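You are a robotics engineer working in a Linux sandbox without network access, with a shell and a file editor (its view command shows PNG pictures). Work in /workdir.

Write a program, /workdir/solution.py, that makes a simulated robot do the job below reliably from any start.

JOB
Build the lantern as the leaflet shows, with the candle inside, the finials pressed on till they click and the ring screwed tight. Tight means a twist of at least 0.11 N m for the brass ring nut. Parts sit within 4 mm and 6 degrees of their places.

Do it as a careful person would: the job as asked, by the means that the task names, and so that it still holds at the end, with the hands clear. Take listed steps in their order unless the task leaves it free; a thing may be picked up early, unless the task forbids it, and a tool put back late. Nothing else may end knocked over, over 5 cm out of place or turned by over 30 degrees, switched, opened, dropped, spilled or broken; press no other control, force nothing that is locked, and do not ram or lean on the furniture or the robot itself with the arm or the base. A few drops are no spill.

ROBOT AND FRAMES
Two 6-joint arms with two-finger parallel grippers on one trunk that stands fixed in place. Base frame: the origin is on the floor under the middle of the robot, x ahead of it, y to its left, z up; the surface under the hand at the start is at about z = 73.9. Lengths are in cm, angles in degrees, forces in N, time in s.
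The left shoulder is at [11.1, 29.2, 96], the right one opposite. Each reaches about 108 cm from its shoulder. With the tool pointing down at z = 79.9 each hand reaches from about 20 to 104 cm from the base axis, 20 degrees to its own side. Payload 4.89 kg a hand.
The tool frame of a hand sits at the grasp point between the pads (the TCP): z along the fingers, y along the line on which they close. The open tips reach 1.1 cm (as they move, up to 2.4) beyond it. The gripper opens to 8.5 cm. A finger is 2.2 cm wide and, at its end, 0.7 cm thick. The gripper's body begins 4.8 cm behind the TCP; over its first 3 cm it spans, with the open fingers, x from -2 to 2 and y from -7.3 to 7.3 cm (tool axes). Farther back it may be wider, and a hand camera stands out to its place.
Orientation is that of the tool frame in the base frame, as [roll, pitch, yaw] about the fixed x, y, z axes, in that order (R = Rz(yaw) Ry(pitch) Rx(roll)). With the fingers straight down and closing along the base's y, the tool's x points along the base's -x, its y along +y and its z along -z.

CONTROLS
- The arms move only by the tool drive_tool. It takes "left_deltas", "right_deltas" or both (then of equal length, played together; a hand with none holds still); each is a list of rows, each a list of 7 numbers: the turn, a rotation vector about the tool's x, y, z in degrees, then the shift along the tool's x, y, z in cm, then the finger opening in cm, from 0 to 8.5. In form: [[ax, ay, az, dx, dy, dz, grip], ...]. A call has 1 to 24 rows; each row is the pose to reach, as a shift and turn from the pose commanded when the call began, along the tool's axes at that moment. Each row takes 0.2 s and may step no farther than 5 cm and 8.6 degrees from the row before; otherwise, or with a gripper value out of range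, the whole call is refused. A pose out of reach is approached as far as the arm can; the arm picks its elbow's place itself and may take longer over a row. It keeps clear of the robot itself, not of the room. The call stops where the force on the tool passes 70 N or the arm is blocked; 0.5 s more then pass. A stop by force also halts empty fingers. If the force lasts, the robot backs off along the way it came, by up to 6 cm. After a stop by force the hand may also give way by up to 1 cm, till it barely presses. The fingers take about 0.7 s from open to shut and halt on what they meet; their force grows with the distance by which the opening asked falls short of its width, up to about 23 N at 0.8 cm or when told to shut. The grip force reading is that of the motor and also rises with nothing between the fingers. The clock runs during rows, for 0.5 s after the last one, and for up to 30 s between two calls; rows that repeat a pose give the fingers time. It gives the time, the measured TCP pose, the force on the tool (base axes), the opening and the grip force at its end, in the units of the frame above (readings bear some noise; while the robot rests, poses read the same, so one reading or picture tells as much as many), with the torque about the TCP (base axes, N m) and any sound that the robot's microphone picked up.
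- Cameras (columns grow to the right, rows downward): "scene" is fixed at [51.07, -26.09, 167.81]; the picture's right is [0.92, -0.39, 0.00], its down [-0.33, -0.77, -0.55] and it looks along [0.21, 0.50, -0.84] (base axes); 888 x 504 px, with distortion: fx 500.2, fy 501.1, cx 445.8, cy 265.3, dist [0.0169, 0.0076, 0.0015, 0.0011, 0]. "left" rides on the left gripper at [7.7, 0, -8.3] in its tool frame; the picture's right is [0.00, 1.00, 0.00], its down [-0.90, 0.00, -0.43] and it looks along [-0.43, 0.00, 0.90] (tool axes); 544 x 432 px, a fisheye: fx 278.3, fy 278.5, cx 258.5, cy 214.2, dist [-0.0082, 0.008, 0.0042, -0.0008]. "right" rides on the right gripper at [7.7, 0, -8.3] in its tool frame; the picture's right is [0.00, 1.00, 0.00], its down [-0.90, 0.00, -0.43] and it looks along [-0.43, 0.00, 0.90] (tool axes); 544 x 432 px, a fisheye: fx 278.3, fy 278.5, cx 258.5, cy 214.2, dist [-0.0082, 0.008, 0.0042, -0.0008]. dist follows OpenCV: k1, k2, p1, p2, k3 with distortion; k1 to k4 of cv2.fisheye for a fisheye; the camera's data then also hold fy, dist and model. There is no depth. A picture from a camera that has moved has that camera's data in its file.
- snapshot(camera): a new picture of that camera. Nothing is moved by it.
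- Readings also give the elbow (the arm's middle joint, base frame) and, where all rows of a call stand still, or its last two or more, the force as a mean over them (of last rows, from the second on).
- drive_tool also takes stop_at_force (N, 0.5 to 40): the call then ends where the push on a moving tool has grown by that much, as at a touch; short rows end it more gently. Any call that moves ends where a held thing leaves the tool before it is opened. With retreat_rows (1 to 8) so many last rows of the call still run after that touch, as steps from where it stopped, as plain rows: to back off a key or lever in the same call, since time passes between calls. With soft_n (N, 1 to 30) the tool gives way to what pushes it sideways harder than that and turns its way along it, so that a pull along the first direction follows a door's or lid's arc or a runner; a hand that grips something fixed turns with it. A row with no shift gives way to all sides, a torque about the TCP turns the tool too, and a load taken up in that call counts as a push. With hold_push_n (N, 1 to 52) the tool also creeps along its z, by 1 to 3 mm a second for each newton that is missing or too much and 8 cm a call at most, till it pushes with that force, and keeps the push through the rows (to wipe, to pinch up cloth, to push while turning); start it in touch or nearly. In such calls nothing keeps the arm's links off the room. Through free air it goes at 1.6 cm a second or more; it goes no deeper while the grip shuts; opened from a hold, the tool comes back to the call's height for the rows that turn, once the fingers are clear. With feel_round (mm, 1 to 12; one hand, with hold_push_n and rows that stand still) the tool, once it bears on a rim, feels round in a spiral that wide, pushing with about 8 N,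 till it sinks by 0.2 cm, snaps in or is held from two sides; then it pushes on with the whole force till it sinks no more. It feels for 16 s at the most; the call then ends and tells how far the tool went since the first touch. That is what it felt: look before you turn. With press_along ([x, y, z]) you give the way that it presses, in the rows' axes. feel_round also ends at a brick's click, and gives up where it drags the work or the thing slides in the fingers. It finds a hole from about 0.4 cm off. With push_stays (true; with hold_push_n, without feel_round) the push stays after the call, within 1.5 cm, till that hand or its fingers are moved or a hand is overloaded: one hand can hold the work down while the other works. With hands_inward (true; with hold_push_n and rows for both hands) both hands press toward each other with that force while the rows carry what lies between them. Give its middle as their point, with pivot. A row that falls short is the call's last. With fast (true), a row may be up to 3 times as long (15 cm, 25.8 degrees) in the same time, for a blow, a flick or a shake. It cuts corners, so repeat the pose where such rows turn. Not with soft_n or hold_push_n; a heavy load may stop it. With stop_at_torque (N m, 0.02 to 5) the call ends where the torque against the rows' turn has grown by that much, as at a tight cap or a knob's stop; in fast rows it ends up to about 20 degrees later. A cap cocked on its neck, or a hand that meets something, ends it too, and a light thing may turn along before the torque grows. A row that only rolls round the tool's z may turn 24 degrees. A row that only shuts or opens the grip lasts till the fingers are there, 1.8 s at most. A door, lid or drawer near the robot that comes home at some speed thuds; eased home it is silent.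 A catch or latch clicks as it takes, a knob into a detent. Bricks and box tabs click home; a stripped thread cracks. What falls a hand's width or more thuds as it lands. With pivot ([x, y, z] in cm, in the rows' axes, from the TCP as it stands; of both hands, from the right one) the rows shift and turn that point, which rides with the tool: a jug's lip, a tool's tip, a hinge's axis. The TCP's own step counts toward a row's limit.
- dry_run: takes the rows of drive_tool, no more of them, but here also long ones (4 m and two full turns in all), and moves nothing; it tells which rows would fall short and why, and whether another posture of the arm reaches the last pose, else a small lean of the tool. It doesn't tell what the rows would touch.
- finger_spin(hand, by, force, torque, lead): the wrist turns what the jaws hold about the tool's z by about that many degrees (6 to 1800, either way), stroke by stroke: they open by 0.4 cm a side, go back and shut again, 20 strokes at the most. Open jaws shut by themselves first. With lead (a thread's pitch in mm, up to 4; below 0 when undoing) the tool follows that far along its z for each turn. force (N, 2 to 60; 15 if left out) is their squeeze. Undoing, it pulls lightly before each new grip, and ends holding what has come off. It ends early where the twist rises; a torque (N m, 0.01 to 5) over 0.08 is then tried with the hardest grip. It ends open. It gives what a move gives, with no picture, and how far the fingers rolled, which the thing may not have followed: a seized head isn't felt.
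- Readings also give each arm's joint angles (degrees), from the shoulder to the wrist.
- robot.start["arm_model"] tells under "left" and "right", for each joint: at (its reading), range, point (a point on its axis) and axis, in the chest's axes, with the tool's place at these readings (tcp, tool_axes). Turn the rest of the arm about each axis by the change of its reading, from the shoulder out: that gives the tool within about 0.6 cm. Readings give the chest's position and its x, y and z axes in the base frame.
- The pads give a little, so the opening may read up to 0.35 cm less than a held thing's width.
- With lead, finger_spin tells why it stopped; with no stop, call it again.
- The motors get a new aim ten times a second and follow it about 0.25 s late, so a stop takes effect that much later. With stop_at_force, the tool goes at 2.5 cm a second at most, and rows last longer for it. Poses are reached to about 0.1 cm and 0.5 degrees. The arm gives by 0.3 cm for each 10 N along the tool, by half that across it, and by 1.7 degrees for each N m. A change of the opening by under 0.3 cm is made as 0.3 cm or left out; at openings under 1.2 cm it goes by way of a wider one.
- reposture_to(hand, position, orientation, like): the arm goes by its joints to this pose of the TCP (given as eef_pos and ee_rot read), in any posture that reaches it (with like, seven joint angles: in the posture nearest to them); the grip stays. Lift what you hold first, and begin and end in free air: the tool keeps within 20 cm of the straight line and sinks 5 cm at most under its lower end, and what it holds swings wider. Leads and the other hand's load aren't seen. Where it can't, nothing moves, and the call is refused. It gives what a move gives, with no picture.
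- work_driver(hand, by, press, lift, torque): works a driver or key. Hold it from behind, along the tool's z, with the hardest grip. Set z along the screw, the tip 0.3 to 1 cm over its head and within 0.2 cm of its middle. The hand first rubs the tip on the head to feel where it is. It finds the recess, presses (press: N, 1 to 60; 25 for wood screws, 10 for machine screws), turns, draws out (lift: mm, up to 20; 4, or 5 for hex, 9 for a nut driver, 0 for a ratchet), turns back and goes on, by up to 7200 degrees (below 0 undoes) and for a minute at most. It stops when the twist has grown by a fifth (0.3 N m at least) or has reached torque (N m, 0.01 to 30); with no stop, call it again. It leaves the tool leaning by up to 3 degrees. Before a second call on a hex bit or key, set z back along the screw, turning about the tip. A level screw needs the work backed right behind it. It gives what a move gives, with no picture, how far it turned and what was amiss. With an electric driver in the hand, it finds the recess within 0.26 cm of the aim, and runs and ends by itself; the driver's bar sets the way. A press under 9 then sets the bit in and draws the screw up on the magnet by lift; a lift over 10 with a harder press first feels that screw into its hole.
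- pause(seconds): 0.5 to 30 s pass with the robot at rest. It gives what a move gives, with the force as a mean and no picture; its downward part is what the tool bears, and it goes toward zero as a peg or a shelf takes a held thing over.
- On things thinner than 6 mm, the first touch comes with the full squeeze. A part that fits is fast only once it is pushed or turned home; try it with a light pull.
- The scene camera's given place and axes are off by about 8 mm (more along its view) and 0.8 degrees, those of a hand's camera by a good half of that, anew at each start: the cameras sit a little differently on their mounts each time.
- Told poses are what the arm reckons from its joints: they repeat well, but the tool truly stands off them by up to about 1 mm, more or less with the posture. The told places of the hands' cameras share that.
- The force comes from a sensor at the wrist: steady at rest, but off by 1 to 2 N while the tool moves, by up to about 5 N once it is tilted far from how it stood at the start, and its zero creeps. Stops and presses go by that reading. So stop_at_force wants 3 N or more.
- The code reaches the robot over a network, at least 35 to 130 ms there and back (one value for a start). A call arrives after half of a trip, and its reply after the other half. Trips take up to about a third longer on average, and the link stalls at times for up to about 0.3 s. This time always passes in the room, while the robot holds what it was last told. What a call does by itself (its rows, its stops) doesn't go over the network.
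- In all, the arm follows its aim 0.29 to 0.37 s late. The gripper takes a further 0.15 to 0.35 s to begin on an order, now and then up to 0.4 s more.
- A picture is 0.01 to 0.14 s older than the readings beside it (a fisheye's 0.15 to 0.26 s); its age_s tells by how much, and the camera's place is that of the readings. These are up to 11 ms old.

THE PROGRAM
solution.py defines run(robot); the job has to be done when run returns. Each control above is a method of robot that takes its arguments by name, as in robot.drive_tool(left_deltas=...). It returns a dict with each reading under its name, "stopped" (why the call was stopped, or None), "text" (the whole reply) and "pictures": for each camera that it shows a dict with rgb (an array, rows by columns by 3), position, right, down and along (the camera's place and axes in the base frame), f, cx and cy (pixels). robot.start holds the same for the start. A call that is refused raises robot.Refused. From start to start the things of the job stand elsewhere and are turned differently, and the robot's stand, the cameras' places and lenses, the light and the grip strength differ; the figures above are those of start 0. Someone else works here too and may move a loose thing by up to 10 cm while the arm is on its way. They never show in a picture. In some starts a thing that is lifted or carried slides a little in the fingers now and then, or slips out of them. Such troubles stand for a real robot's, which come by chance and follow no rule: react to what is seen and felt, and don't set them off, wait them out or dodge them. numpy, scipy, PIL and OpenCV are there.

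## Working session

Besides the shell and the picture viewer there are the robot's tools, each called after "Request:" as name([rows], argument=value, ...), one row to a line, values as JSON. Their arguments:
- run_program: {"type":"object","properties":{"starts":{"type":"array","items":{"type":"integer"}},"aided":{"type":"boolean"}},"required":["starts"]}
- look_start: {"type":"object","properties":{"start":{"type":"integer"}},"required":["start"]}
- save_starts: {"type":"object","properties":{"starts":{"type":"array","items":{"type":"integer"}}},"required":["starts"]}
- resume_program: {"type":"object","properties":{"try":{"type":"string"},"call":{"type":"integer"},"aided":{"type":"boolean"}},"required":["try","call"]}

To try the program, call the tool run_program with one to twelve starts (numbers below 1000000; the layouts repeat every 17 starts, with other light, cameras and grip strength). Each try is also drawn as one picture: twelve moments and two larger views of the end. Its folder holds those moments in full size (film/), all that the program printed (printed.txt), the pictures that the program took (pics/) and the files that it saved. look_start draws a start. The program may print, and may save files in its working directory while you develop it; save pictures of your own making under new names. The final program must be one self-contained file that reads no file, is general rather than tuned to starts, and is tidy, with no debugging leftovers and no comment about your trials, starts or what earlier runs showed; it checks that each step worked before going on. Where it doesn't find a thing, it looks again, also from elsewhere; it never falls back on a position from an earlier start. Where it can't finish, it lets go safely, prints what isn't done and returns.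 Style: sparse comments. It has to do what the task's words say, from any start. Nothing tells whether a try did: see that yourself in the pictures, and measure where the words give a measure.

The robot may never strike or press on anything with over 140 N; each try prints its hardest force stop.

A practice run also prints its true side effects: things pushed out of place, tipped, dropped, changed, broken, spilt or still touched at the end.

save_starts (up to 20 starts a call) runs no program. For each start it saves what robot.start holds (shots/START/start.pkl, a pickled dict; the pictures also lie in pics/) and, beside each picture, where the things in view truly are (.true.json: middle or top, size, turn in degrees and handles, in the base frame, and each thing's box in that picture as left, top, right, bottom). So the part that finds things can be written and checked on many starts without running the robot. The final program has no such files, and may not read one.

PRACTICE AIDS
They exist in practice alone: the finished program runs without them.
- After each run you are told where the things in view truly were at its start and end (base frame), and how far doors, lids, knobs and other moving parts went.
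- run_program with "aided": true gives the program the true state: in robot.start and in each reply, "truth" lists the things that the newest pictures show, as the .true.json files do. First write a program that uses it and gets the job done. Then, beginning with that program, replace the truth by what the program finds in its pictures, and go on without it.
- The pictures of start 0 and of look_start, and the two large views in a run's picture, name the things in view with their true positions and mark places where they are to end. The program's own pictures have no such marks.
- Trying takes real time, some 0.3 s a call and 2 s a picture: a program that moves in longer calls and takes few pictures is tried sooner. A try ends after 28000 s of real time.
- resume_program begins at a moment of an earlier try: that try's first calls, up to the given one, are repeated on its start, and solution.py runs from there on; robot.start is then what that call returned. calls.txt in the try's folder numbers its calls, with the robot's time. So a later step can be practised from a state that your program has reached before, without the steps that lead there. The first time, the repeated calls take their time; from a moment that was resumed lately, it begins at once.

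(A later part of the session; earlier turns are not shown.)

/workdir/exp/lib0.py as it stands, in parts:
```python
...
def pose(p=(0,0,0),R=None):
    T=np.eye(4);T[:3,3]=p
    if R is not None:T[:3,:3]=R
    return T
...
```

```bash
cd /workdir; ls runs/003_start8 runs/003_start8/pics | tr '\n' ' '; head -42 runs/003_start8/printed.txt | cut -c1-420
```

```text
runs/003_start8: calls.txt film film.png log.pkl pics printed.txt solution.py  runs/003_start8/pics: 000_left.json 000_left.png 000_right.json 000_right.png 000_scene.json 000_scene.png 002_left.json 002_left.png 005_left.json 005_left.png 007_left.json 007_left.png 010_left.json 010_left.png 012_left.json 012_left.png 016_left.json 016_left.png 018_left.json 018_left.png 021_left.json 021_left.png 023_left.json 023_left.png 025_left.json 025_left.png 028_left.json 028_left.png 032_left.json 032_left.png 037_right.json 037_right.png 039_right.json 039_right.png 043_right.json 043_right.png 046_right.json 046_right.png 048_right.json 048_right.png 050_right.json 050_right.png 053_right.json 053_right.png <class 'list'> [{'name': 'lantern base', 'centre': [76.7, 6.0, 75.7], 'size': [14.4, 14.4, 2.4], 'yaw': -67.0, 'tilt': 0, 'foot_top_z': [74.5, 76.9]}, {'name': 'grooved post', 'centre': [90.9, 38.8, 82.2], 'size': [2.2, 2.2, 14.4], 'yaw': -96.0, 'tilt': 0, 'foot_top_z': [75.0, 89.4]}, {'name': 'lantern panel', 'ce
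t 2.6 left [ 73.28  20.06 101.96] err [-0.01  0.06  0.01] [-0. -0.  0.] F [-0.4, 0.2, -0.1] g 8.52 0.0 [("left joints allow a turn about the tool's z of", [180.0, -160.0])]
time_s: 2.6
left_eef_pos: [73.28, 20.06, 101.96]
left_ee_rot: [-180.0, 0.0, -180.0]
left_wrist_force: [-0.4, 0.2, -0.1]
left_torque: [-0.05, -0.05, 0.0]
left_grip_width: 8.52
left_grip_force: 0.0
left_joint angles: [7.1, 29.4, 0.0, 70.7, 100.1, 90.0, 7.2]
left_elbow: [26.61, 38.7, 133.0]
right_eef_pos: [62.32, -18.61, 100.83]
right_ee_rot: [-180.0, 0.0, 179.9]
right_wrist_force: [0.0, -0.4, 0.0]
right_torque: [0.05, 0.02, -0.01]
right_grip_width: 8.52
right_grip_force: 0.1
right_joint angles: [9.9, 16.5, 0.0, 90.9, 107.4, 90.0, 9.9]
right_elbow: [17.81, -39.2, 136.69]
left joints allow a turn about the tool's z of: [180.0, -160.0]
chest position: [0.01, -0.01, 95.99]
chest axes: [[1.0, 0.0, 0.0], [0.0, 1.0, 0.0], [0.0, 0.0, 1.0]]
dict_keys(['stopped', 'text', 'time_s', 'left_eef_pos', 'left_ee_rot', 'left_wrist_force', 'left_torque', 'left_grip_width', 'left_grip_force', 'left_joint angles', 'left_elbow', 'right_eef_pos', 'right_ee_rot', 'right_wrist_force', 'right_torque', 'right_grip_width', 'right_grip_force', 'right_joint angles', 'right_elbow', "left joints allow a turn about the tool's z of", 'chest position', 'chest axes', 'truth', 'pi
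taken dict_keys(['stopped', 'text', 'taken', 'truth', 'pictures'])
t 5.5 left [77.12  4.65 87.78] err [-0.12  0.03  0.04] [0.18 0.13 0.2 ] F [0.0, -0.1, -0.3] g 8.52 0.0 [("left joints allow a turn about the tool's z of", [110.0, -230.0])]
t 8.8 left [78.26  5.51 87.76] err [-0.05 -0.01  0.02] [ 0.03  0.09 -0.  ] F [-0.9, 0.1, 0.1] g 8.52 0.0 [("left joints allow a turn about the tool's z of", [170.0, -170.0])]
t 11.1 left [78.08  6.89 87.75] err [ 0.01 -0.01  0.01] [-0.06  0.08  0.1 ] F [-0.8, 0.1, 0.2] g 8.52 0.0 [("left joints allow a turn about the tool's z of", [230.0, -110.0])]
t 13.9 left [71.89  8.33 86.43] err [-0.05 -0.03  0.02] [ 0.22 -0.1   0.17] F [0.1, 0.8, -0.1] g 8.52 0.0 [("left joints allow a turn about the tool's z of", [160.0, -180.0])]
t 16.1 left [ 73.25  20.04 101.99] err [-0.04  0.04  0.04] [-0.1  0.1  0. ] F [-0.7, -0.4, -0.4] g 8.52 0.1 [("left joints allow a turn about the tool's z of", [180.0, -160.0])]
t 18.4 left [69.42 32.49 81.97] err [-0.03 -0.    0.01] [-0.1   0.17 -0.1 ] F [-0.6, 0.1, 0.4] g 8.52 0.1 [("left joints allow a turn about the tool's z of", [110.0, -230.0])]
t 21.5 left [70.45 36.41 81.98] err [-0.06 -0.04  0.02] [0.09 0.05 0.1 ] F [-0.5, -0.8, -0.3] g 8.52 0.1 [("left joints allow a turn about the tool's z of", [190.0, -150.0])]
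t 23.5 left [65.54 35.02 83.03] err [-0.05  0.02  0.05] [-0.08 -0.    0.04] F [0.6, 0.9, 0.6] g 8.52 0.0 [("left joints allow a turn about the tool's z of", [160.0, -180.0])]
t 25.1 left [80.01 30.96 92.72] err [-0.02 -0.04  0.05] [-0.07  0.3   0.03] F [-0.4, 0.3, 1.0] g 8.52 0.0 [("left joints allow a turn about the tool's z of", [170.0, -170.0])]
t 26.7 left [88.78 30.95 98.78] err [-0.07 -0.05 -0.07] [ 0.1  -0.1   0.13] F [-0.9, 0.5, -0.3] g 8.52 0.0 [("left joints allow a turn about the tool's z of", [170.0, -170.0])]
t 29.0 left [92.47 31.01 95.68] err [-2.13  0.01  1.7 ] [ -0.18 -10.9    0.23] F [-0.2, -0.1, -0.7] g 8.52 0.1 [('left hand out of reach, approached as far as the arm can', 'row 3 (row 3: joint 3 at its end (1 is at the shoulder); short by 0.8 cm and 3.0 degrees)'), ("left joints allow a turn about the tool's z of", [170.0, -170.0])]
t 32.7 left [ 55.93  34.04 102.97] err [-4.07  0.04 -5.03] [ -0.18 -10.8    0.18] F [-0.5, -0.4, -0.2] g 8.52 0.0 [("left joints allow a turn about the tool's z of", [160.0, -180.0])]
t 36.4 left [ 97.82   8.58 100.63] err [-2.89  0.09  2.88] [  0.13 -10.89   0.17] F [-0.4, 0.4, 0.0] g 8.52 0.1 [("left joints allow a turn about the tool's z of", [170.0, -170.0])]
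t 41.0 left [ 46.04  44.07 101.07] err [-3.96  0.07 -6.93] [ -0.2  -10.9   -0.02] F [-0.7, -0.1, 0.2] g 8.52 0.0 [("left joints allow a turn about the tool's z of", [150.0, -200.0])]
t 42.1 right [ 61.99 -18.01 108.05] err [-0.01 -0.01  0.05] [-0.  -0.1 -0.1] F [0.6, -0.4, -0.6] g 8.52 0.0 [("right joints allow a turn about the tool's z of", [160.0, -180.0])]
t 44.6 right [ 97.05  -7.53 100.21] err [-2.62 -0.73  0.46] [0.03 1.5  0.46] F [0.8, -0.7, -0.9] g 8.52 0.0 [('right hand out of reach, approached as far as the arm can', 'row 9 (row 9: joint 3 at its end (1 is at the shoulder); short by 2.7 cm and 2.0 degrees)'), ("right joints allow a turn about the tool's z of", [150.0, -190.0])]
t 46.2 right [90.82 -5.55 91.46] err [-2.85 -0.75  0.71] [0.02 1.3  0.36] F [0.7, 0.0, -0.7] g 8.52 0.0 [("right joints allow a turn about the tool's z of", [150.0, -190.0])]
t 48.1 right [ 72.56 -18.9  105.16] err [-2.44 -0.9   1.16] [0.5  1.3  0.19] F [-0.1, 0.1, 0.1] g 8.52 0.1 [("right joints allow a turn about the tool's z of", [160.0, -180.0])]
```

```bash
cd /workdir; cat > exp/mont.py <<'EOF'
import sys,pickle,cv2,numpy as np
def mont(ims,out,cols=3):
    h=max(i.shape[0] for i in ims);w=max(i.shape[1] for i in ims)
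    ims=[np.pad(i,((0,h-i.shape[0]),(0,w-i.shape[1]),(0,0))) for i in ims]
    while len(ims)%cols: ims.append(np.zeros_like(ims[0]))
    cv2.imwrite(out,np.vstack([np.hstack(ims[k:k+cols]) for k in range(0,len(ims),cols)])[...,::-1])
if __name__=='__main__':
    L=pickle.load(open(sys.argv[1]+'/log.pkl','rb'))
    idx=eval(sys.argv[2]);sc=float(sys.argv[3]);cols=int(sys.argv[4])
    ims=[]
    for i in idx:
        im=L[i]['pic']['rgb']
        if len(sys.argv)>5:
            x0,y0,x1,y1=eval(sys.argv[5]);im=im[y0:y1,x0:x1]
        im=cv2.resize(im,None,fx=sc,fy=sc,interpolation=cv2.INTER_CUBIC if sc>1 else cv2.INTER_AREA)
        cv2.putText(im,f"{i} {L[i]['tag']}",(5,15),0,.5,(255,255,0),1);ims.append(im)
    mont(ims,'v/a.png',cols)
EOF
python3 exp/mont.py runs/003_start8 "range(19)" 0.7 5
```

```text
(no output)
```

View /workdir/v/a.png

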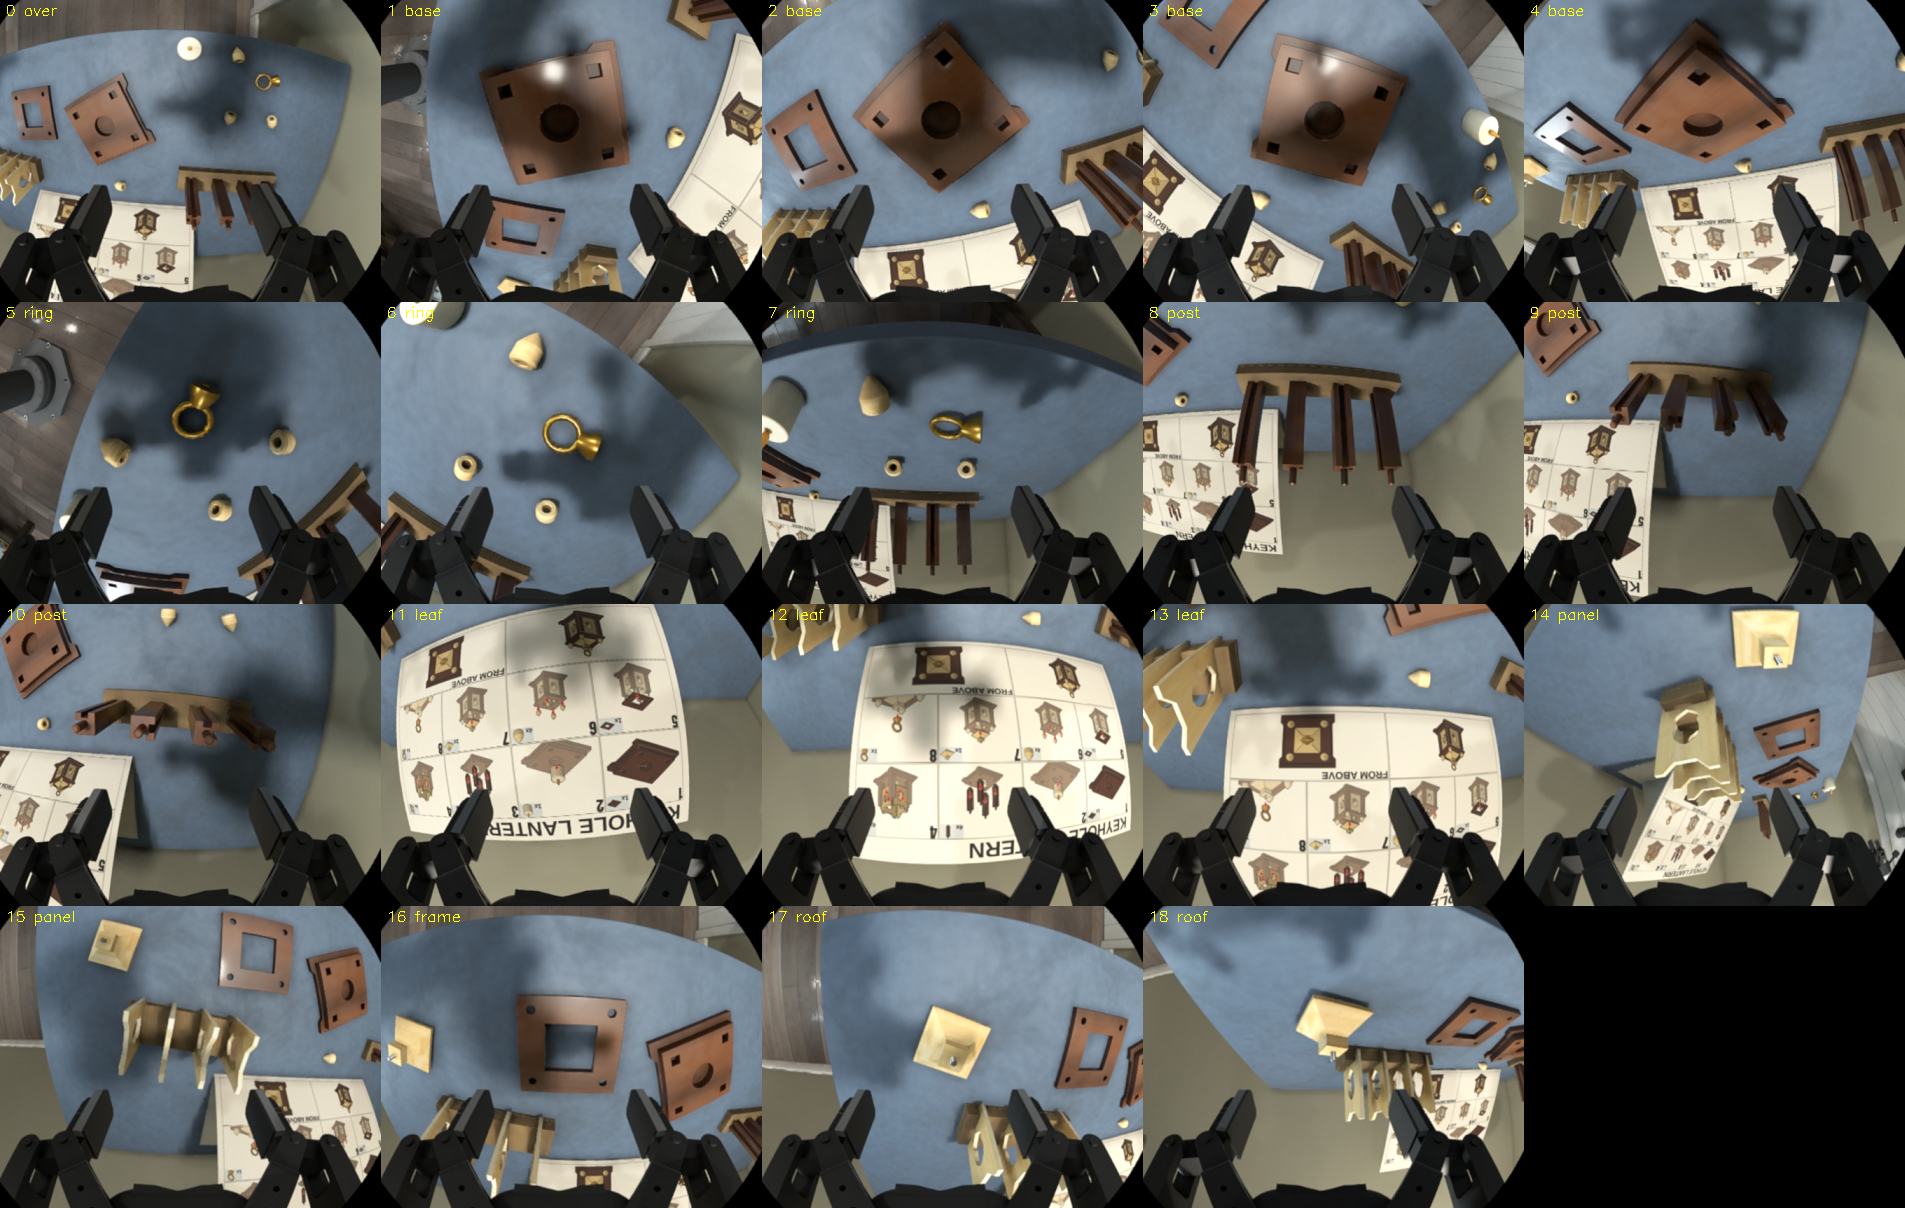

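```bash
cd /workdir; python3 -c "
import pickle,cv2,sys
sys.path.insert(0,'exp')
from mont import mont
L=pickle.load(open('runs/003_start8/log.pkl','rb'))
def c(i,x0,y0,w,h,s): return cv2.resize(L[i]['pic']['rgb'][y0:y0+h,x0:x0+w][::-1,::-1],None,fx=s,fy=s,interpolation=cv2.INTER_CUBIC)
mont([c(11,190,0,170,170,3.5),c(12,130,130,220,190,3),c(13,180,150,200,180,3),c(14,120,90,160,200,3),c(10,90,110,240,120,2.6),c(6,100,30,230,290,2)],'v/a.png',3)
"
```

```text
(no output)
```

View /workdir/v/a.png

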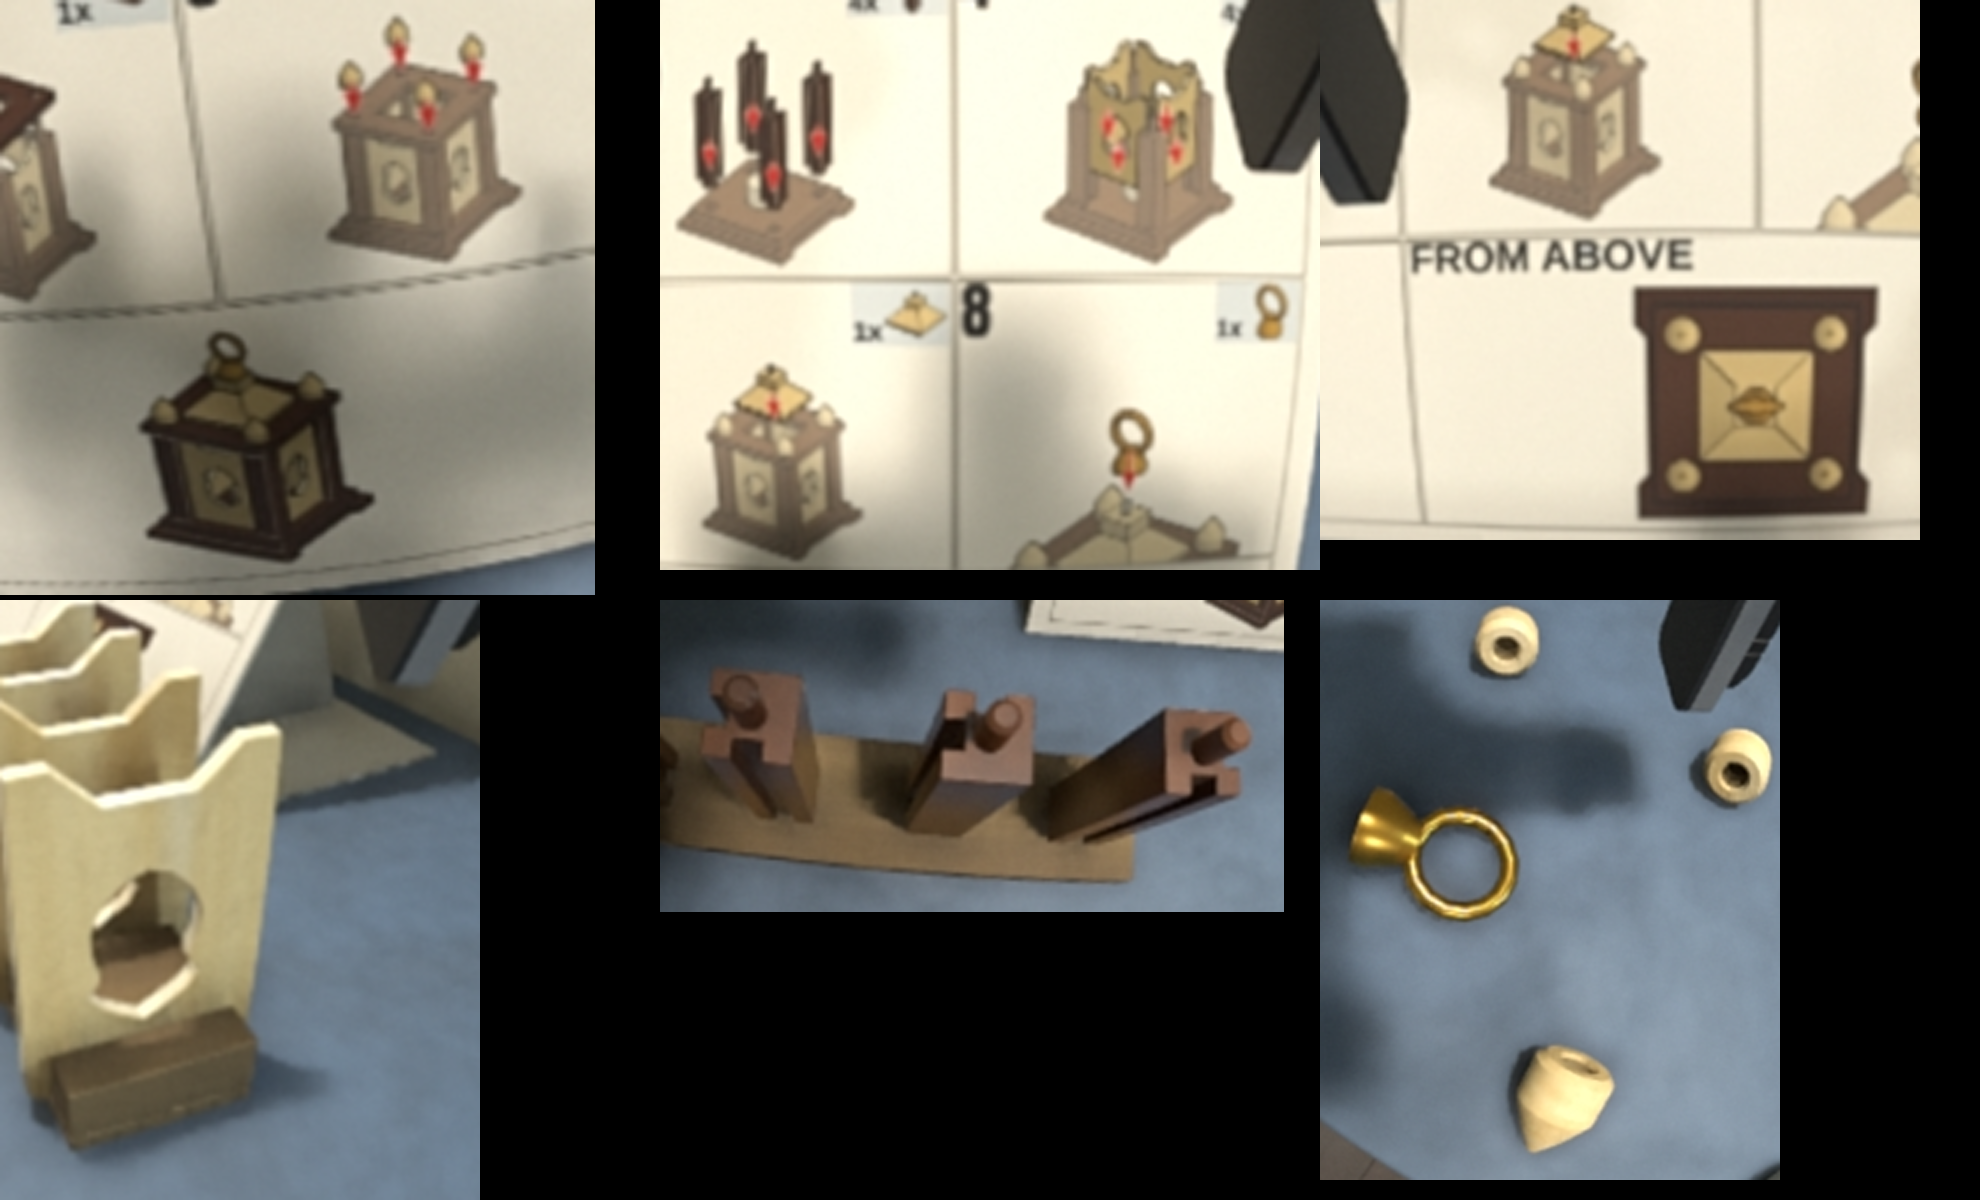

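```bash
cd /workdir; mkdir -p src; cat > src/a_geometry.py <<'EOF'
"""Builds the keyhole lantern. Lengths are in cm, angles in degrees, poses are 4x4 matrices."""
import functools
import itertools

import cv2
import numpy as np
from scipy import ndimage
from scipy.spatial import ConvexHull
from scipy.spatial.transform import Rotation

HANDS = ("left", "right")
UP = np.array([0.0, 0.0, 1.0])
DOWN = np.diag([-1.0, 1.0, -1.0, 1.0])


class Failed(Exception):
    """A step did not work."""


# ---------------------------------------------------------------- geometry

def norm(v):
    return np.linalg.norm(v, axis=-1)


def unit(v):
    v = np.asarray(v, float)
    return v / np.maximum(norm(v), 1e-9)[..., None]


def shift(x=0.0, y=0.0, z=0.0):
    T = np.eye(4)
    T[:3, 3] = x, y, z
    return T


def turn(x=0.0, y=0.0, z=0.0):
    T = np.eye(4)
    T[:3, :3] = cv2.Rodrigues(np.radians([x, y, z]))[0]
    return T


def turn_of(T):
    return Rotation.from_matrix(T[:3, :3]).as_rotvec(degrees=True)


def inv(T):
    out = np.eye(4)
    out[:3, :3] = T[:3, :3].T
    out[:3, 3] = -T[:3, 3] @ T[:3, :3]
    return out


def apply(T, points):
    return np.asarray(points, float) @ T[:3, :3].T + T[:3, 3]


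def placed(T, position):
    out = T.copy()
    out[:3, 3] = position
    return out


def bearing(v):
    return np.degrees(np.arctan2(v[1], v[0]))


def angle(a, b):
    return np.degrees(np.arccos(np.clip(unit(a) @ unit(b), -1, 1)))


def wrap(a, period=360.0):
    return (a + period / 2) % period - period / 2


def gap(A, B):
    """Distance and angle between two poses."""
    cosine = (np.sum(A[:3, :3] * B[:3, :3]) - 1) / 2
    return norm(A[:3, 3] - B[:3, 3]), np.degrees(np.arccos(np.clip(cosine, -1, 1)))


def between(A, B, step, swing):
    """Poses on the straight way from A (left out) to B."""
    move, spin = B[:3, 3] - A[:3, 3], turn_of(inv(A) @ B)
    n = int(np.ceil(max(norm(move) / step, norm(spin) / swing, 1)))
    return [placed(A @ turn(*spin * k / n), A[:3, 3] + move * k / n) for k in range(1, n + 1)]


def block(x, y, z):
    """Corners of a box; each side is a (low, high) pair or a half width."""
    return np.array(list(itertools.product(*[s if np.ndim(s) else (-s, s) for s in (x, y, z)])), float)


def lathe(*profile, sides=32):
    a = np.arange(sides) * 2 * np.pi / sides
    return np.vstack([np.c_[r * np.cos(a), r * np.sin(a), np.full(sides, z)] for r, z in profile])


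def slab(outline, half):
    """A plate in the x-z plane from the right half of its outline."""
    return np.array([(s * x, y, z) for x, z in outline for s in (-1, 1) for y in (-half, half)], float)


class Convex:
    def __init__(self, corners):
        self.hull = ConvexHull(corners)
        self.corners = self.hull.points[self.hull.vertices]
        first = np.unique(self.hull.equations.round(4) + 0.0, axis=0, return_index=True)[1]
        self.normals, self.offsets = self.hull.equations[first, :3], self.hull.equations[first, 3]
        self.low, self.high = self.corners.min(0), self.corners.max(0)
        self.centre, self.radius = (self.low + self.high) / 2, norm(self.high - self.low) / 2

    def distance(self, points):
        return (points @ self.normals.T + self.offsets).max(-1)

    def crossing(self, eye, rays):
        """The stretch (0 to 1) of each ray that lies inside."""
        rate = rays @ self.normals.T + 1e-12
        t = -(self.normals @ eye + self.offsets) / rate
        return np.where(rate < 0, t, 0).max(1, initial=0), np.where(rate > 0, t, 1).min(1, initial=1)

    def edges(self):
        hull = self.hull
        for i, (face, others) in enumerate(zip(hull.simplices, hull.neighbors)):
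            for k, j in enumerate(others):
                m, n = hull.equations[i, :3], hull.equations[j, :3]
                if i < j and m @ n < 0.99999:
                    yield hull.points[face[k - 1]], hull.points[face[k - 2]], m, n


class Shape:
    """Convex solids less convex cuts."""

    def __init__(self, solids, cuts=()):
        self.solids, self.cuts = [Convex(c) for c in solids], [Convex(c) for c in cuts]
        self.corners = np.vstack([s.corners for s in self.solids])
        low, high = self.corners.min(0), self.corners.max(0)
        self.centre, self.radius = (low + high) / 2, norm(high - low) / 2

    def distance(self, points):
        d = np.min([s.distance(points) for s in self.solids], axis=0)
        return np.max([d] + [-c.distance(points) for c in self.cuts], axis=0)

    def hides(self, eye, points):
        rays = points - eye
        length, hidden = norm(rays), np.zeros(len(points), bool)
        for solid in self.solids:
            along = np.clip(rays @ (solid.centre - eye) / length ** 2, 0, 1)
            near = np.flatnonzero(~hidden & (norm(eye + rays * along[:, None] - solid.centre) < solid.radius))
            if len(near):
                enter, leave = solid.crossing(eye, rays[near])
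                inside = leave - enter
                for cut in self.cuts:
                    a, b = cut.crossing(eye, rays[near])
                    inside -= np.maximum(np.minimum(b, leave) - np.maximum(a, enter), 0)
                hidden[near] = inside * length[near] > 0.04
        return hidden

    @functools.cached_property
    def edge_samples(self):
        rows = []
        for piece in self.solids + self.cuts:
            for a, b, m, n in piece.edges():
                length = norm(b - a)
                count = int(np.ceil(length / np.clip(length / 12, 0.15, 0.4)))
                rows += [(a + (b - a) * (k + 0.5) / count, (b - a) / count, m, n) for k in range(count)]
        points, steps, m, n = map(np.array, zip(*rows))
        a = (np.arange(36)[:, None, None] + 0.37) * np.pi / 18
        around = points + 0.02 * (np.cos(a) * m + np.sin(a) * np.cross(unit(steps), m))
        filled = np.mean([self.distance(ring) < 0 for ring in around], axis=0)
        sharp = (m * n).sum(1) < 0.82
        keep = (filled > 0.1) & (filled < 0.9) & np.where(sharp, abs(filled - 0.5) > 0.09, filled < 0.55)
        return points[keep], steps[keep], m[keep], n[keep], sharp[keep]

    def outline(self, eye):
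        """Points and steps along the creases and contours that show from the eye."""
        points, steps, m, n, sharp = self.edge_samples
        rays = points - eye
        use = np.flatnonzero(sharp | ((rays * m).sum(1) * (rays * n).sum(1) < 0))
        use = use[~self.hides(eye, points[use])]
        return points[use], steps[use]
EOF
cat > exp/v0.py <<'EOF'
exec(open('/workdir/src/a_geometry.py').read())
import pickle,sys
sys.path.insert(0,'/workdir/exp')
from mont import mont
np.set_printoptions(precision=3,suppress=True,linewidth=200)
class Var:
    def __init__(s,pose,shape=None): s.pose=pose;s.shape=shape
class View:
    def __init__(s,e,mount):
        p=e['pic'];s.p=p;s.rgb=p['rgb'];s.img=cv2.GaussianBlur(p['rgb'].astype(np.float32),(0,0),0.6);s.mount=mount;s.tool=e['T'];s.grip=e['grip']
        T=np.eye(4);u,_,v=np.linalg.svd(np.c_[p['right'],p['down'],p['along']]);T[:3,:3]=u@v;T[:3,3]=p['position'];s.told=T
    @property
    def cam(s): return s.told@s.mount.pose
    def project(s,X):
        c=apply(inv(s.cam),X);p=s.p;k=p['dist']
        if p['model']=='fisheye':
            r=np.maximum(norm(c[...,:2]),1e-9);t=np.arctan2(r,c[...,2]);t2=t*t
            d=c[...,:2]*(t*(1+t2*(k[0]+t2*(k[1]+t2*(k[2]+t2*k[3]))))/r)[...,None]
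        else:
            x,y=c[...,0]/c[...,2],c[...,1]/c[...,2];r2=x*x+y*y;g=1+r2*(k[0]+r2*(k[1]+r2*k[4]))
            d=np.stack([x*g+2*k[2]*x*y+k[3]*(r2+2*x*x),y*g+k[2]*(r2+2*y*y)+2*k[3]*x*y],-1)
        return d*[p['f'],p['fy']]+[p['cx']+OFF,p['cy']+OFF]
OFF=0
def samp(img,uv): 
    return cv2.remap(img,uv[...,0].astype(np.float32),uv[...,1].astype(np.float32),cv2.INTER_CUBIC,borderMode=cv2.BORDER_REPLICATE)
def visible(v,b,others=()):
    eye=v.cam[:3,3]
    x,st=b.shape.outline(apply(inv(b.pose),eye));X=apply(b.pose,x)
    ok=np.ones(len(x),bool)
    for o in others:
        if o is not b: ok&=~o.shape.hides(apply(inv(o.pose),eye),apply(inv(o.pose),X))
    uv=v.project(X);h,w=v.rgb.shape[:2]
    ok&=(uv>6).all(1)&(uv<[w-6,h-6]).all(1)
    if v.p['model']=='fisheye' and v.grip>8: ok&=~((uv[:,1]>255)&(abs(uv[:,0]-258)>95))&(uv[:,1]<390)
    return x[ok],st[ok]
def measure(v,b,R,others=()):
    x,st=visible(v,b,others)
    if len(x)<5: return None
    uv=v.project(apply(b.pose,x));t=v.project(apply(b.pose,x+st*.01))-uv;L=norm(t)*100;t=unit(t);n=t[:,::-1]*[1,-1]
    s=np.arange(-R-1,R+1.01,.5)
    pr=samp(v.img,uv[:,None]+n[:,None]*s[:,None])
    g=norm(pr[:,2:]-pr[:,:-2]);s=s[1:-1]
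    pk=(g[:,1:-1]>=g[:,2:])&(g[:,1:-1]>g[:,:-2])&(g[:,1:-1]>6)
    sc=pk*np.sqrt(g[:,1:-1])*np.exp(-(s[1:-1]/R)**2);k=sc.argmax(1)+1;i=np.arange(len(x))
    a,c,d=g[i,k-1],g[i,k],g[i,k+1];off=s[k]+.25*(a-d)/np.minimum(a-2*c+d,-1e-6)
    ok=sc.max(1)>0
    w=np.minimum(L,3)/3*np.minimum(c/25,1)**2
    return x[ok],n[ok],(uv+n*off[:,None])[ok],w[ok],st[ok]
def bundle(pairs,free,make=None,par=None,keys=(),Rs=(10,7,5,3,3,2,2),others=(),quiet=False):
    """free: {var: sigma6}; make(par)->None sets shapes"""
    from scipy.spatial import cKDTree
    vs=list(free);N=6*len(vs)+len(keys)
    for R in Rs:
        if make: make(par)
        obs=[(v,b,measure(v,b,R,others)) for v,b in pairs];obs=[o for o in obs if o[2] is not None]
        disp=[]
        for k in keys if R<=5 else ():
            make({**par,k:par[k]+.01});dd=[]
            for v,b,(x,n,tg,w,st) in obs:
                P,S=b.shape.edge_samples[:2];_,j=cKDTree(P).query(x,6)
                U=unit(S[j]);d=P[j]-x[:,None];d-=U*(d*U).sum(-1)[...,None]
                c=norm(d)+(1-abs((U*unit(st)[:,None]).sum(-1)))*3;jj=c.argmin(1);d=d[np.arange(len(x)),jj];d[c.min(1)>.04]=0
                dd.append(d/.01)
            disp.append(dd)
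        if make and disp: make(par)
        J=[];r=[];W=[]
        for oi,(v,b,(x,n,tg,w,st)) in enumerate(obs):
            X=apply(b.pose,x);uv=v.project(X)
            g=np.stack([((v.project(X+e*1e-3)-uv)*n).sum(1)*1e3 for e in np.eye(3)],1)
            j=np.zeros((len(x),N))
            for var,A,sg in((b,b.pose,1),(v.mount,v.cam,-1)):
                if var in free:
                    i=vs.index(var)*6;j[:,i:i+3]=sg*g@A[:3,:3];j[:,i+3:i+6]=sg*np.radians(np.cross(X-A[:3,3],g)@A[:3,:3])
            for k,dd in enumerate(disp): j[:,6*len(vs)+k]=((dd[oi]@b.pose[:3,:3].T)*g).sum(1)
            J.append(j);r.append(((tg-uv)*n).sum(1));W.append(w)
        per=[np.median(abs(a)) for a in r]
        J=np.vstack(J);r=np.hstack(r);W=np.hstack(W)
        pri=np.diag(1/np.r_[np.hstack([free[a] for a in vs]),[.2]*len(keys)]**2);d=np.zeros(N)
        for it in range(8):
            w=W/(1+((r-J@d)/(R/5))**2)**2;H=J.T@(J*w[:,None])+pri;d=np.linalg.solve(H,J.T@(w*r))
        for i,a in enumerate(vs): a.pose=a.pose@shift(*d[6*i:6*i+3])@turn(*d[6*i+3:6*i+6])
        for i,k in enumerate(keys): par[k]+=d[6*len(vs)+i]
    if make: make(par)
    sd=np.sqrt(np.diag(np.linalg.inv(H)))
    if not quiet: print('res',np.round(per,2)[:14],{k:f'{par[k]:.3f}~{sd[6*len(vs)+i]:.3f}' for i,k in enumerate(keys)})
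def draw(v,bs,size=480,others=(),pad=12):
    U=[v.project(apply(b.pose,visible(v,b,others)[0])) for b in bs];U=np.vstack(U)
    if not len(U): return np.zeros((size,size,3),np.uint8)
    c=(U.min(0)+U.max(0))/2;k=size/((U.max(0)-U.min(0)).max()+2*pad)
    M=np.array([[k,0,size/2-k*c[0]],[0,k,size/2-k*c[1]]]);im=cv2.warpAffine(v.rgb,M,(size,size),flags=cv2.INTER_CUBIC)
    im=(255*(im/255.)**.75).astype(np.uint8)
    for u in U@M[:,:2].T+M[:,2]: cv2.circle(im,tuple(np.round(u*16).astype(int)),14,(0,255,0),-1,cv2.LINE_AA,4)
    return im
def show(T): return f'{T[:3,3]} {turn_of(T)}'
def truepose(t):
    R=turn(z=t['yaw'])@turn(y=t['tilt']);return placed(R,t['centre'])@shift(z=-t['size'][2]/2)
Q=[(1,1),(-1,1),(-1,-1),(1,-1)]
EOF
cat > exp/m1.py <<'EOF'
exec(open('exp/v0.py').read())
L=pickle.load(open('runs/003_start8/log.pkl','rb'))
import json
TR=json.load(open('shots/8/pics/000_scene.true.json'))['things']
mt={h:Var(np.eye(4)) for h in HANDS};V=[View(e,mt[e['hand']]) for e in L]
def get(n): return [Var(truepose(t)) for t in TR if n in t['name']]
base,=get('base');frame,=get('frame')
par=dict(a=6,top=2.4,lo=1.0,rh=1.2,rw=4.8,ro=7.2,rl=7.2,s=4.3,h=.65,sd=1.2,r=2.05,rd=1.8,fa=6,fi=2.7,fs=4.3,fr=.5,ft=1)
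def make(p):
    base.shape=Shape([block(p['a'],p['a'],(p['lo'],p['top']))]+[block(p['rl'],(s*p['rw'],s*p['ro']),(0,p['rh']))[:,[1,0,2] if SW else [0,1,2]] for s in(1,-1)],[block(p['h'],p['h'],(p['sd'],p['top']))+[x*p['s'],y*p['s'],0] for x,y in Q]+[lathe((p['r'],p['rd']),(p['r'],p['top']))])
    frame.shape=Shape([block(p['fa'],p['fa'],(0,p['ft']))],[block(p['fi'],p['fi'],(0,p['ft']))]+[lathe((p['fr'],0),(p['fr'],p['ft']),sides=24)+[x*p['fs'],y*p['fs'],0] for x,y in Q])
SW=1
make(par)
if __name__=='__main__':
  mont([draw(V[i],[base],600) for i in(1,4,16)]+[draw(V[i],[frame],600) for i in(2,16,17)],'v/a.png')
EOF
python3 exp/m1.py
```

```text
(no output)
```

View /workdir/v/a.png

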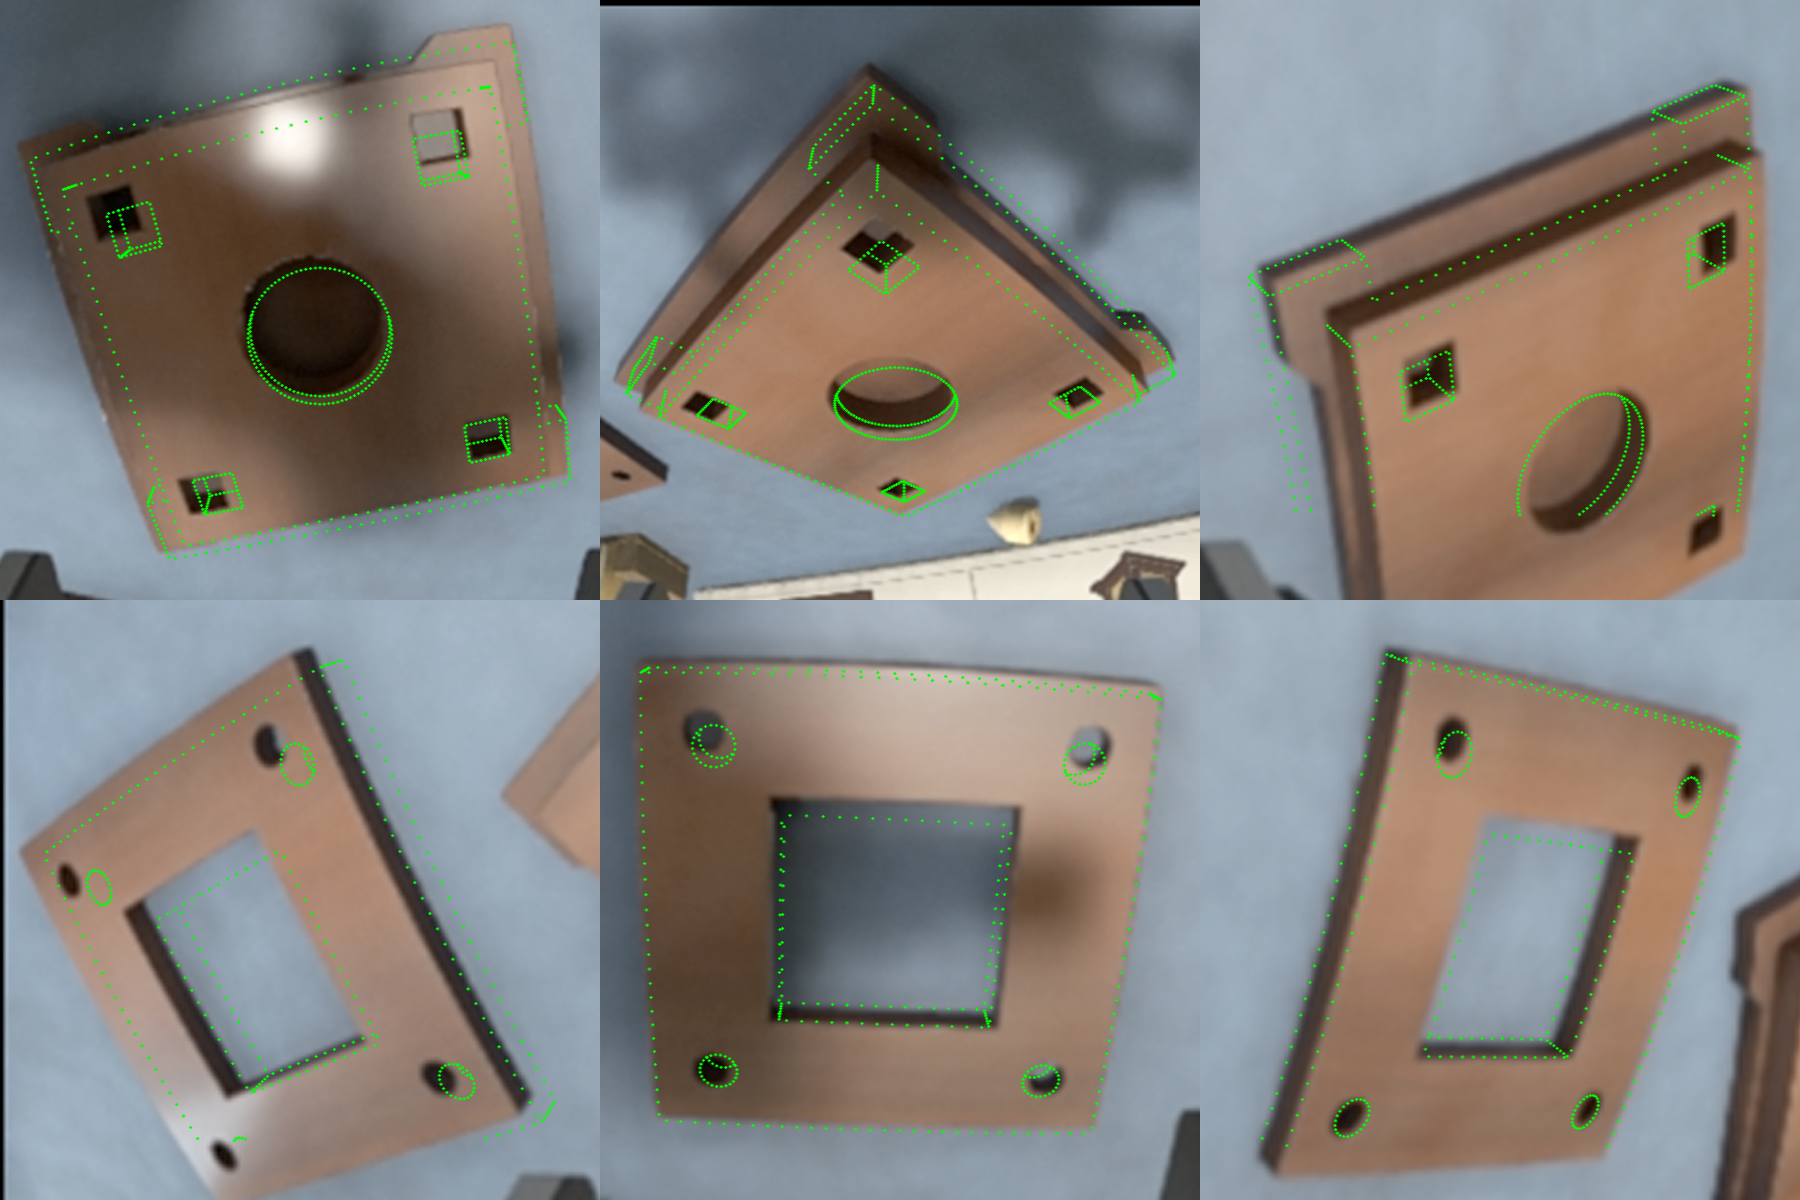

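```bash
cd /workdir; cat > exp/m1.py <<'EOF'
exec(open('exp/v0.py').read())
L=pickle.load(open('runs/003_start8/log.pkl','rb'))
import json
TR=json.load(open('shots/8/pics/000_scene.true.json'))['things']
mt={h:Var(np.eye(4)) for h in HANDS};V=[View(e,mt[e['hand']]) for e in L]
def get(n): return [Var(truepose(t)) for t in TR if n in t['name']]
base,=get('base');frame,=get('frame')
par=dict(a=6,top=2.4,rh=1.2,ro=7.2,n0=4.8,n1=4.0,nd=6.4,s=4.4,h=.65,r=2.05,fa=6,fi=2.8,fs=4.4,fr=.5,ft=1)
def make(p):
    base.shape=Shape([block(p['a'],p['a'],(p['rh'],p['top'])),block(p['ro'],p['ro'],(0,p['rh']))],[block(p['h'],p['h'],(p['rh'],p['top']))+[x*p['s'],y*p['s'],0] for x,y in Q]+[lathe((p['r'],p['rh']),(p['r'],p['top']))]+[np.array([(s*x,t*y,z) for x,y in((p['ro'],p['n0']),(p['nd'],p['n1'])) for t in(1,-1) for z in(0,p['rh'])]) for s in(1,-1)])
    frame.shape=Shape([block(p['fa'],p['fa'],(0,p['ft']))],[block(p['fi'],p['fi'],(0,p['ft']))]+[lathe((p['fr'],0),(p['fr'],p['ft']),sides=24)+[x*p['fs'],y*p['fs'],0] for x,y in Q])
make(par)
if __name__=='__main__':
  M=[.5]*3+[.5]*3;P=[1,1,1,.01,.01,3]
  free={mt['left']:M,mt['right']:M,base:P,frame:P}
  pairs=[(V[i],base) for i in(0,1,2,3,4,9,14,15,16)]+[(V[i],frame) for i in(0,2,3,4,14,15,16,17,18)]
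  bundle(pairs,free,Rs=(12,12,10,7,5))
  bundle(pairs,free,make,par,list(par),Rs=(5,3,3,2,2))
  for a in free: print(show(a.pose))
  pickle.dump({h:mt[h].pose for h in mt},open('exp/mt8.pkl','wb'))
  mont([draw(V[i],[base],500) for i in(2,4)]+[draw(V[i],[frame],500) for i in(16,)],'v/a.png')
EOF
time python3 exp/m1.py
```

```text
res [0.43 0.91 0.73 0.67 0.82 0.52 0.68 0.73 1.12 0.4  0.49 0.34 0.34 0.35] {}
res [0.24 0.84 0.32 0.4  0.19 0.33 0.29 0.28 0.25 0.22 0.13 0.15 0.18 0.23] {'a': '6.191~0.007', 'top': '2.272~0.023', 'rh': '0.944~0.024', 'ro': '7.197~0.008', 'n0': '5.010~0.043', 'n1': '4.200~0.056', 'nd': '6.512~0.012', 's': '4.414~0.006', 'h': '0.654~0.005', 'r': '2.020~0.008', 'fa': '5.996~0.007', 'fi': '2.906~0.008', 'fs': '4.399~0.011', 'fr': '0.475~0.011', 'ft': '0.878~0.013'}
[0.176 0.14  0.73 ] [-0.272  0.287  0.44 ]
[-0.031  0.261  0.435] [ 0.15   0.435 -0.002]
[76.73   6.102 74.663] [  0.      0.008 -67.523]
[ 73.605 -12.79   74.623] [ 0.008 -0.015 88.309]
real	0m8.419s
user	0m9.398s
sys	0m0.131s
```

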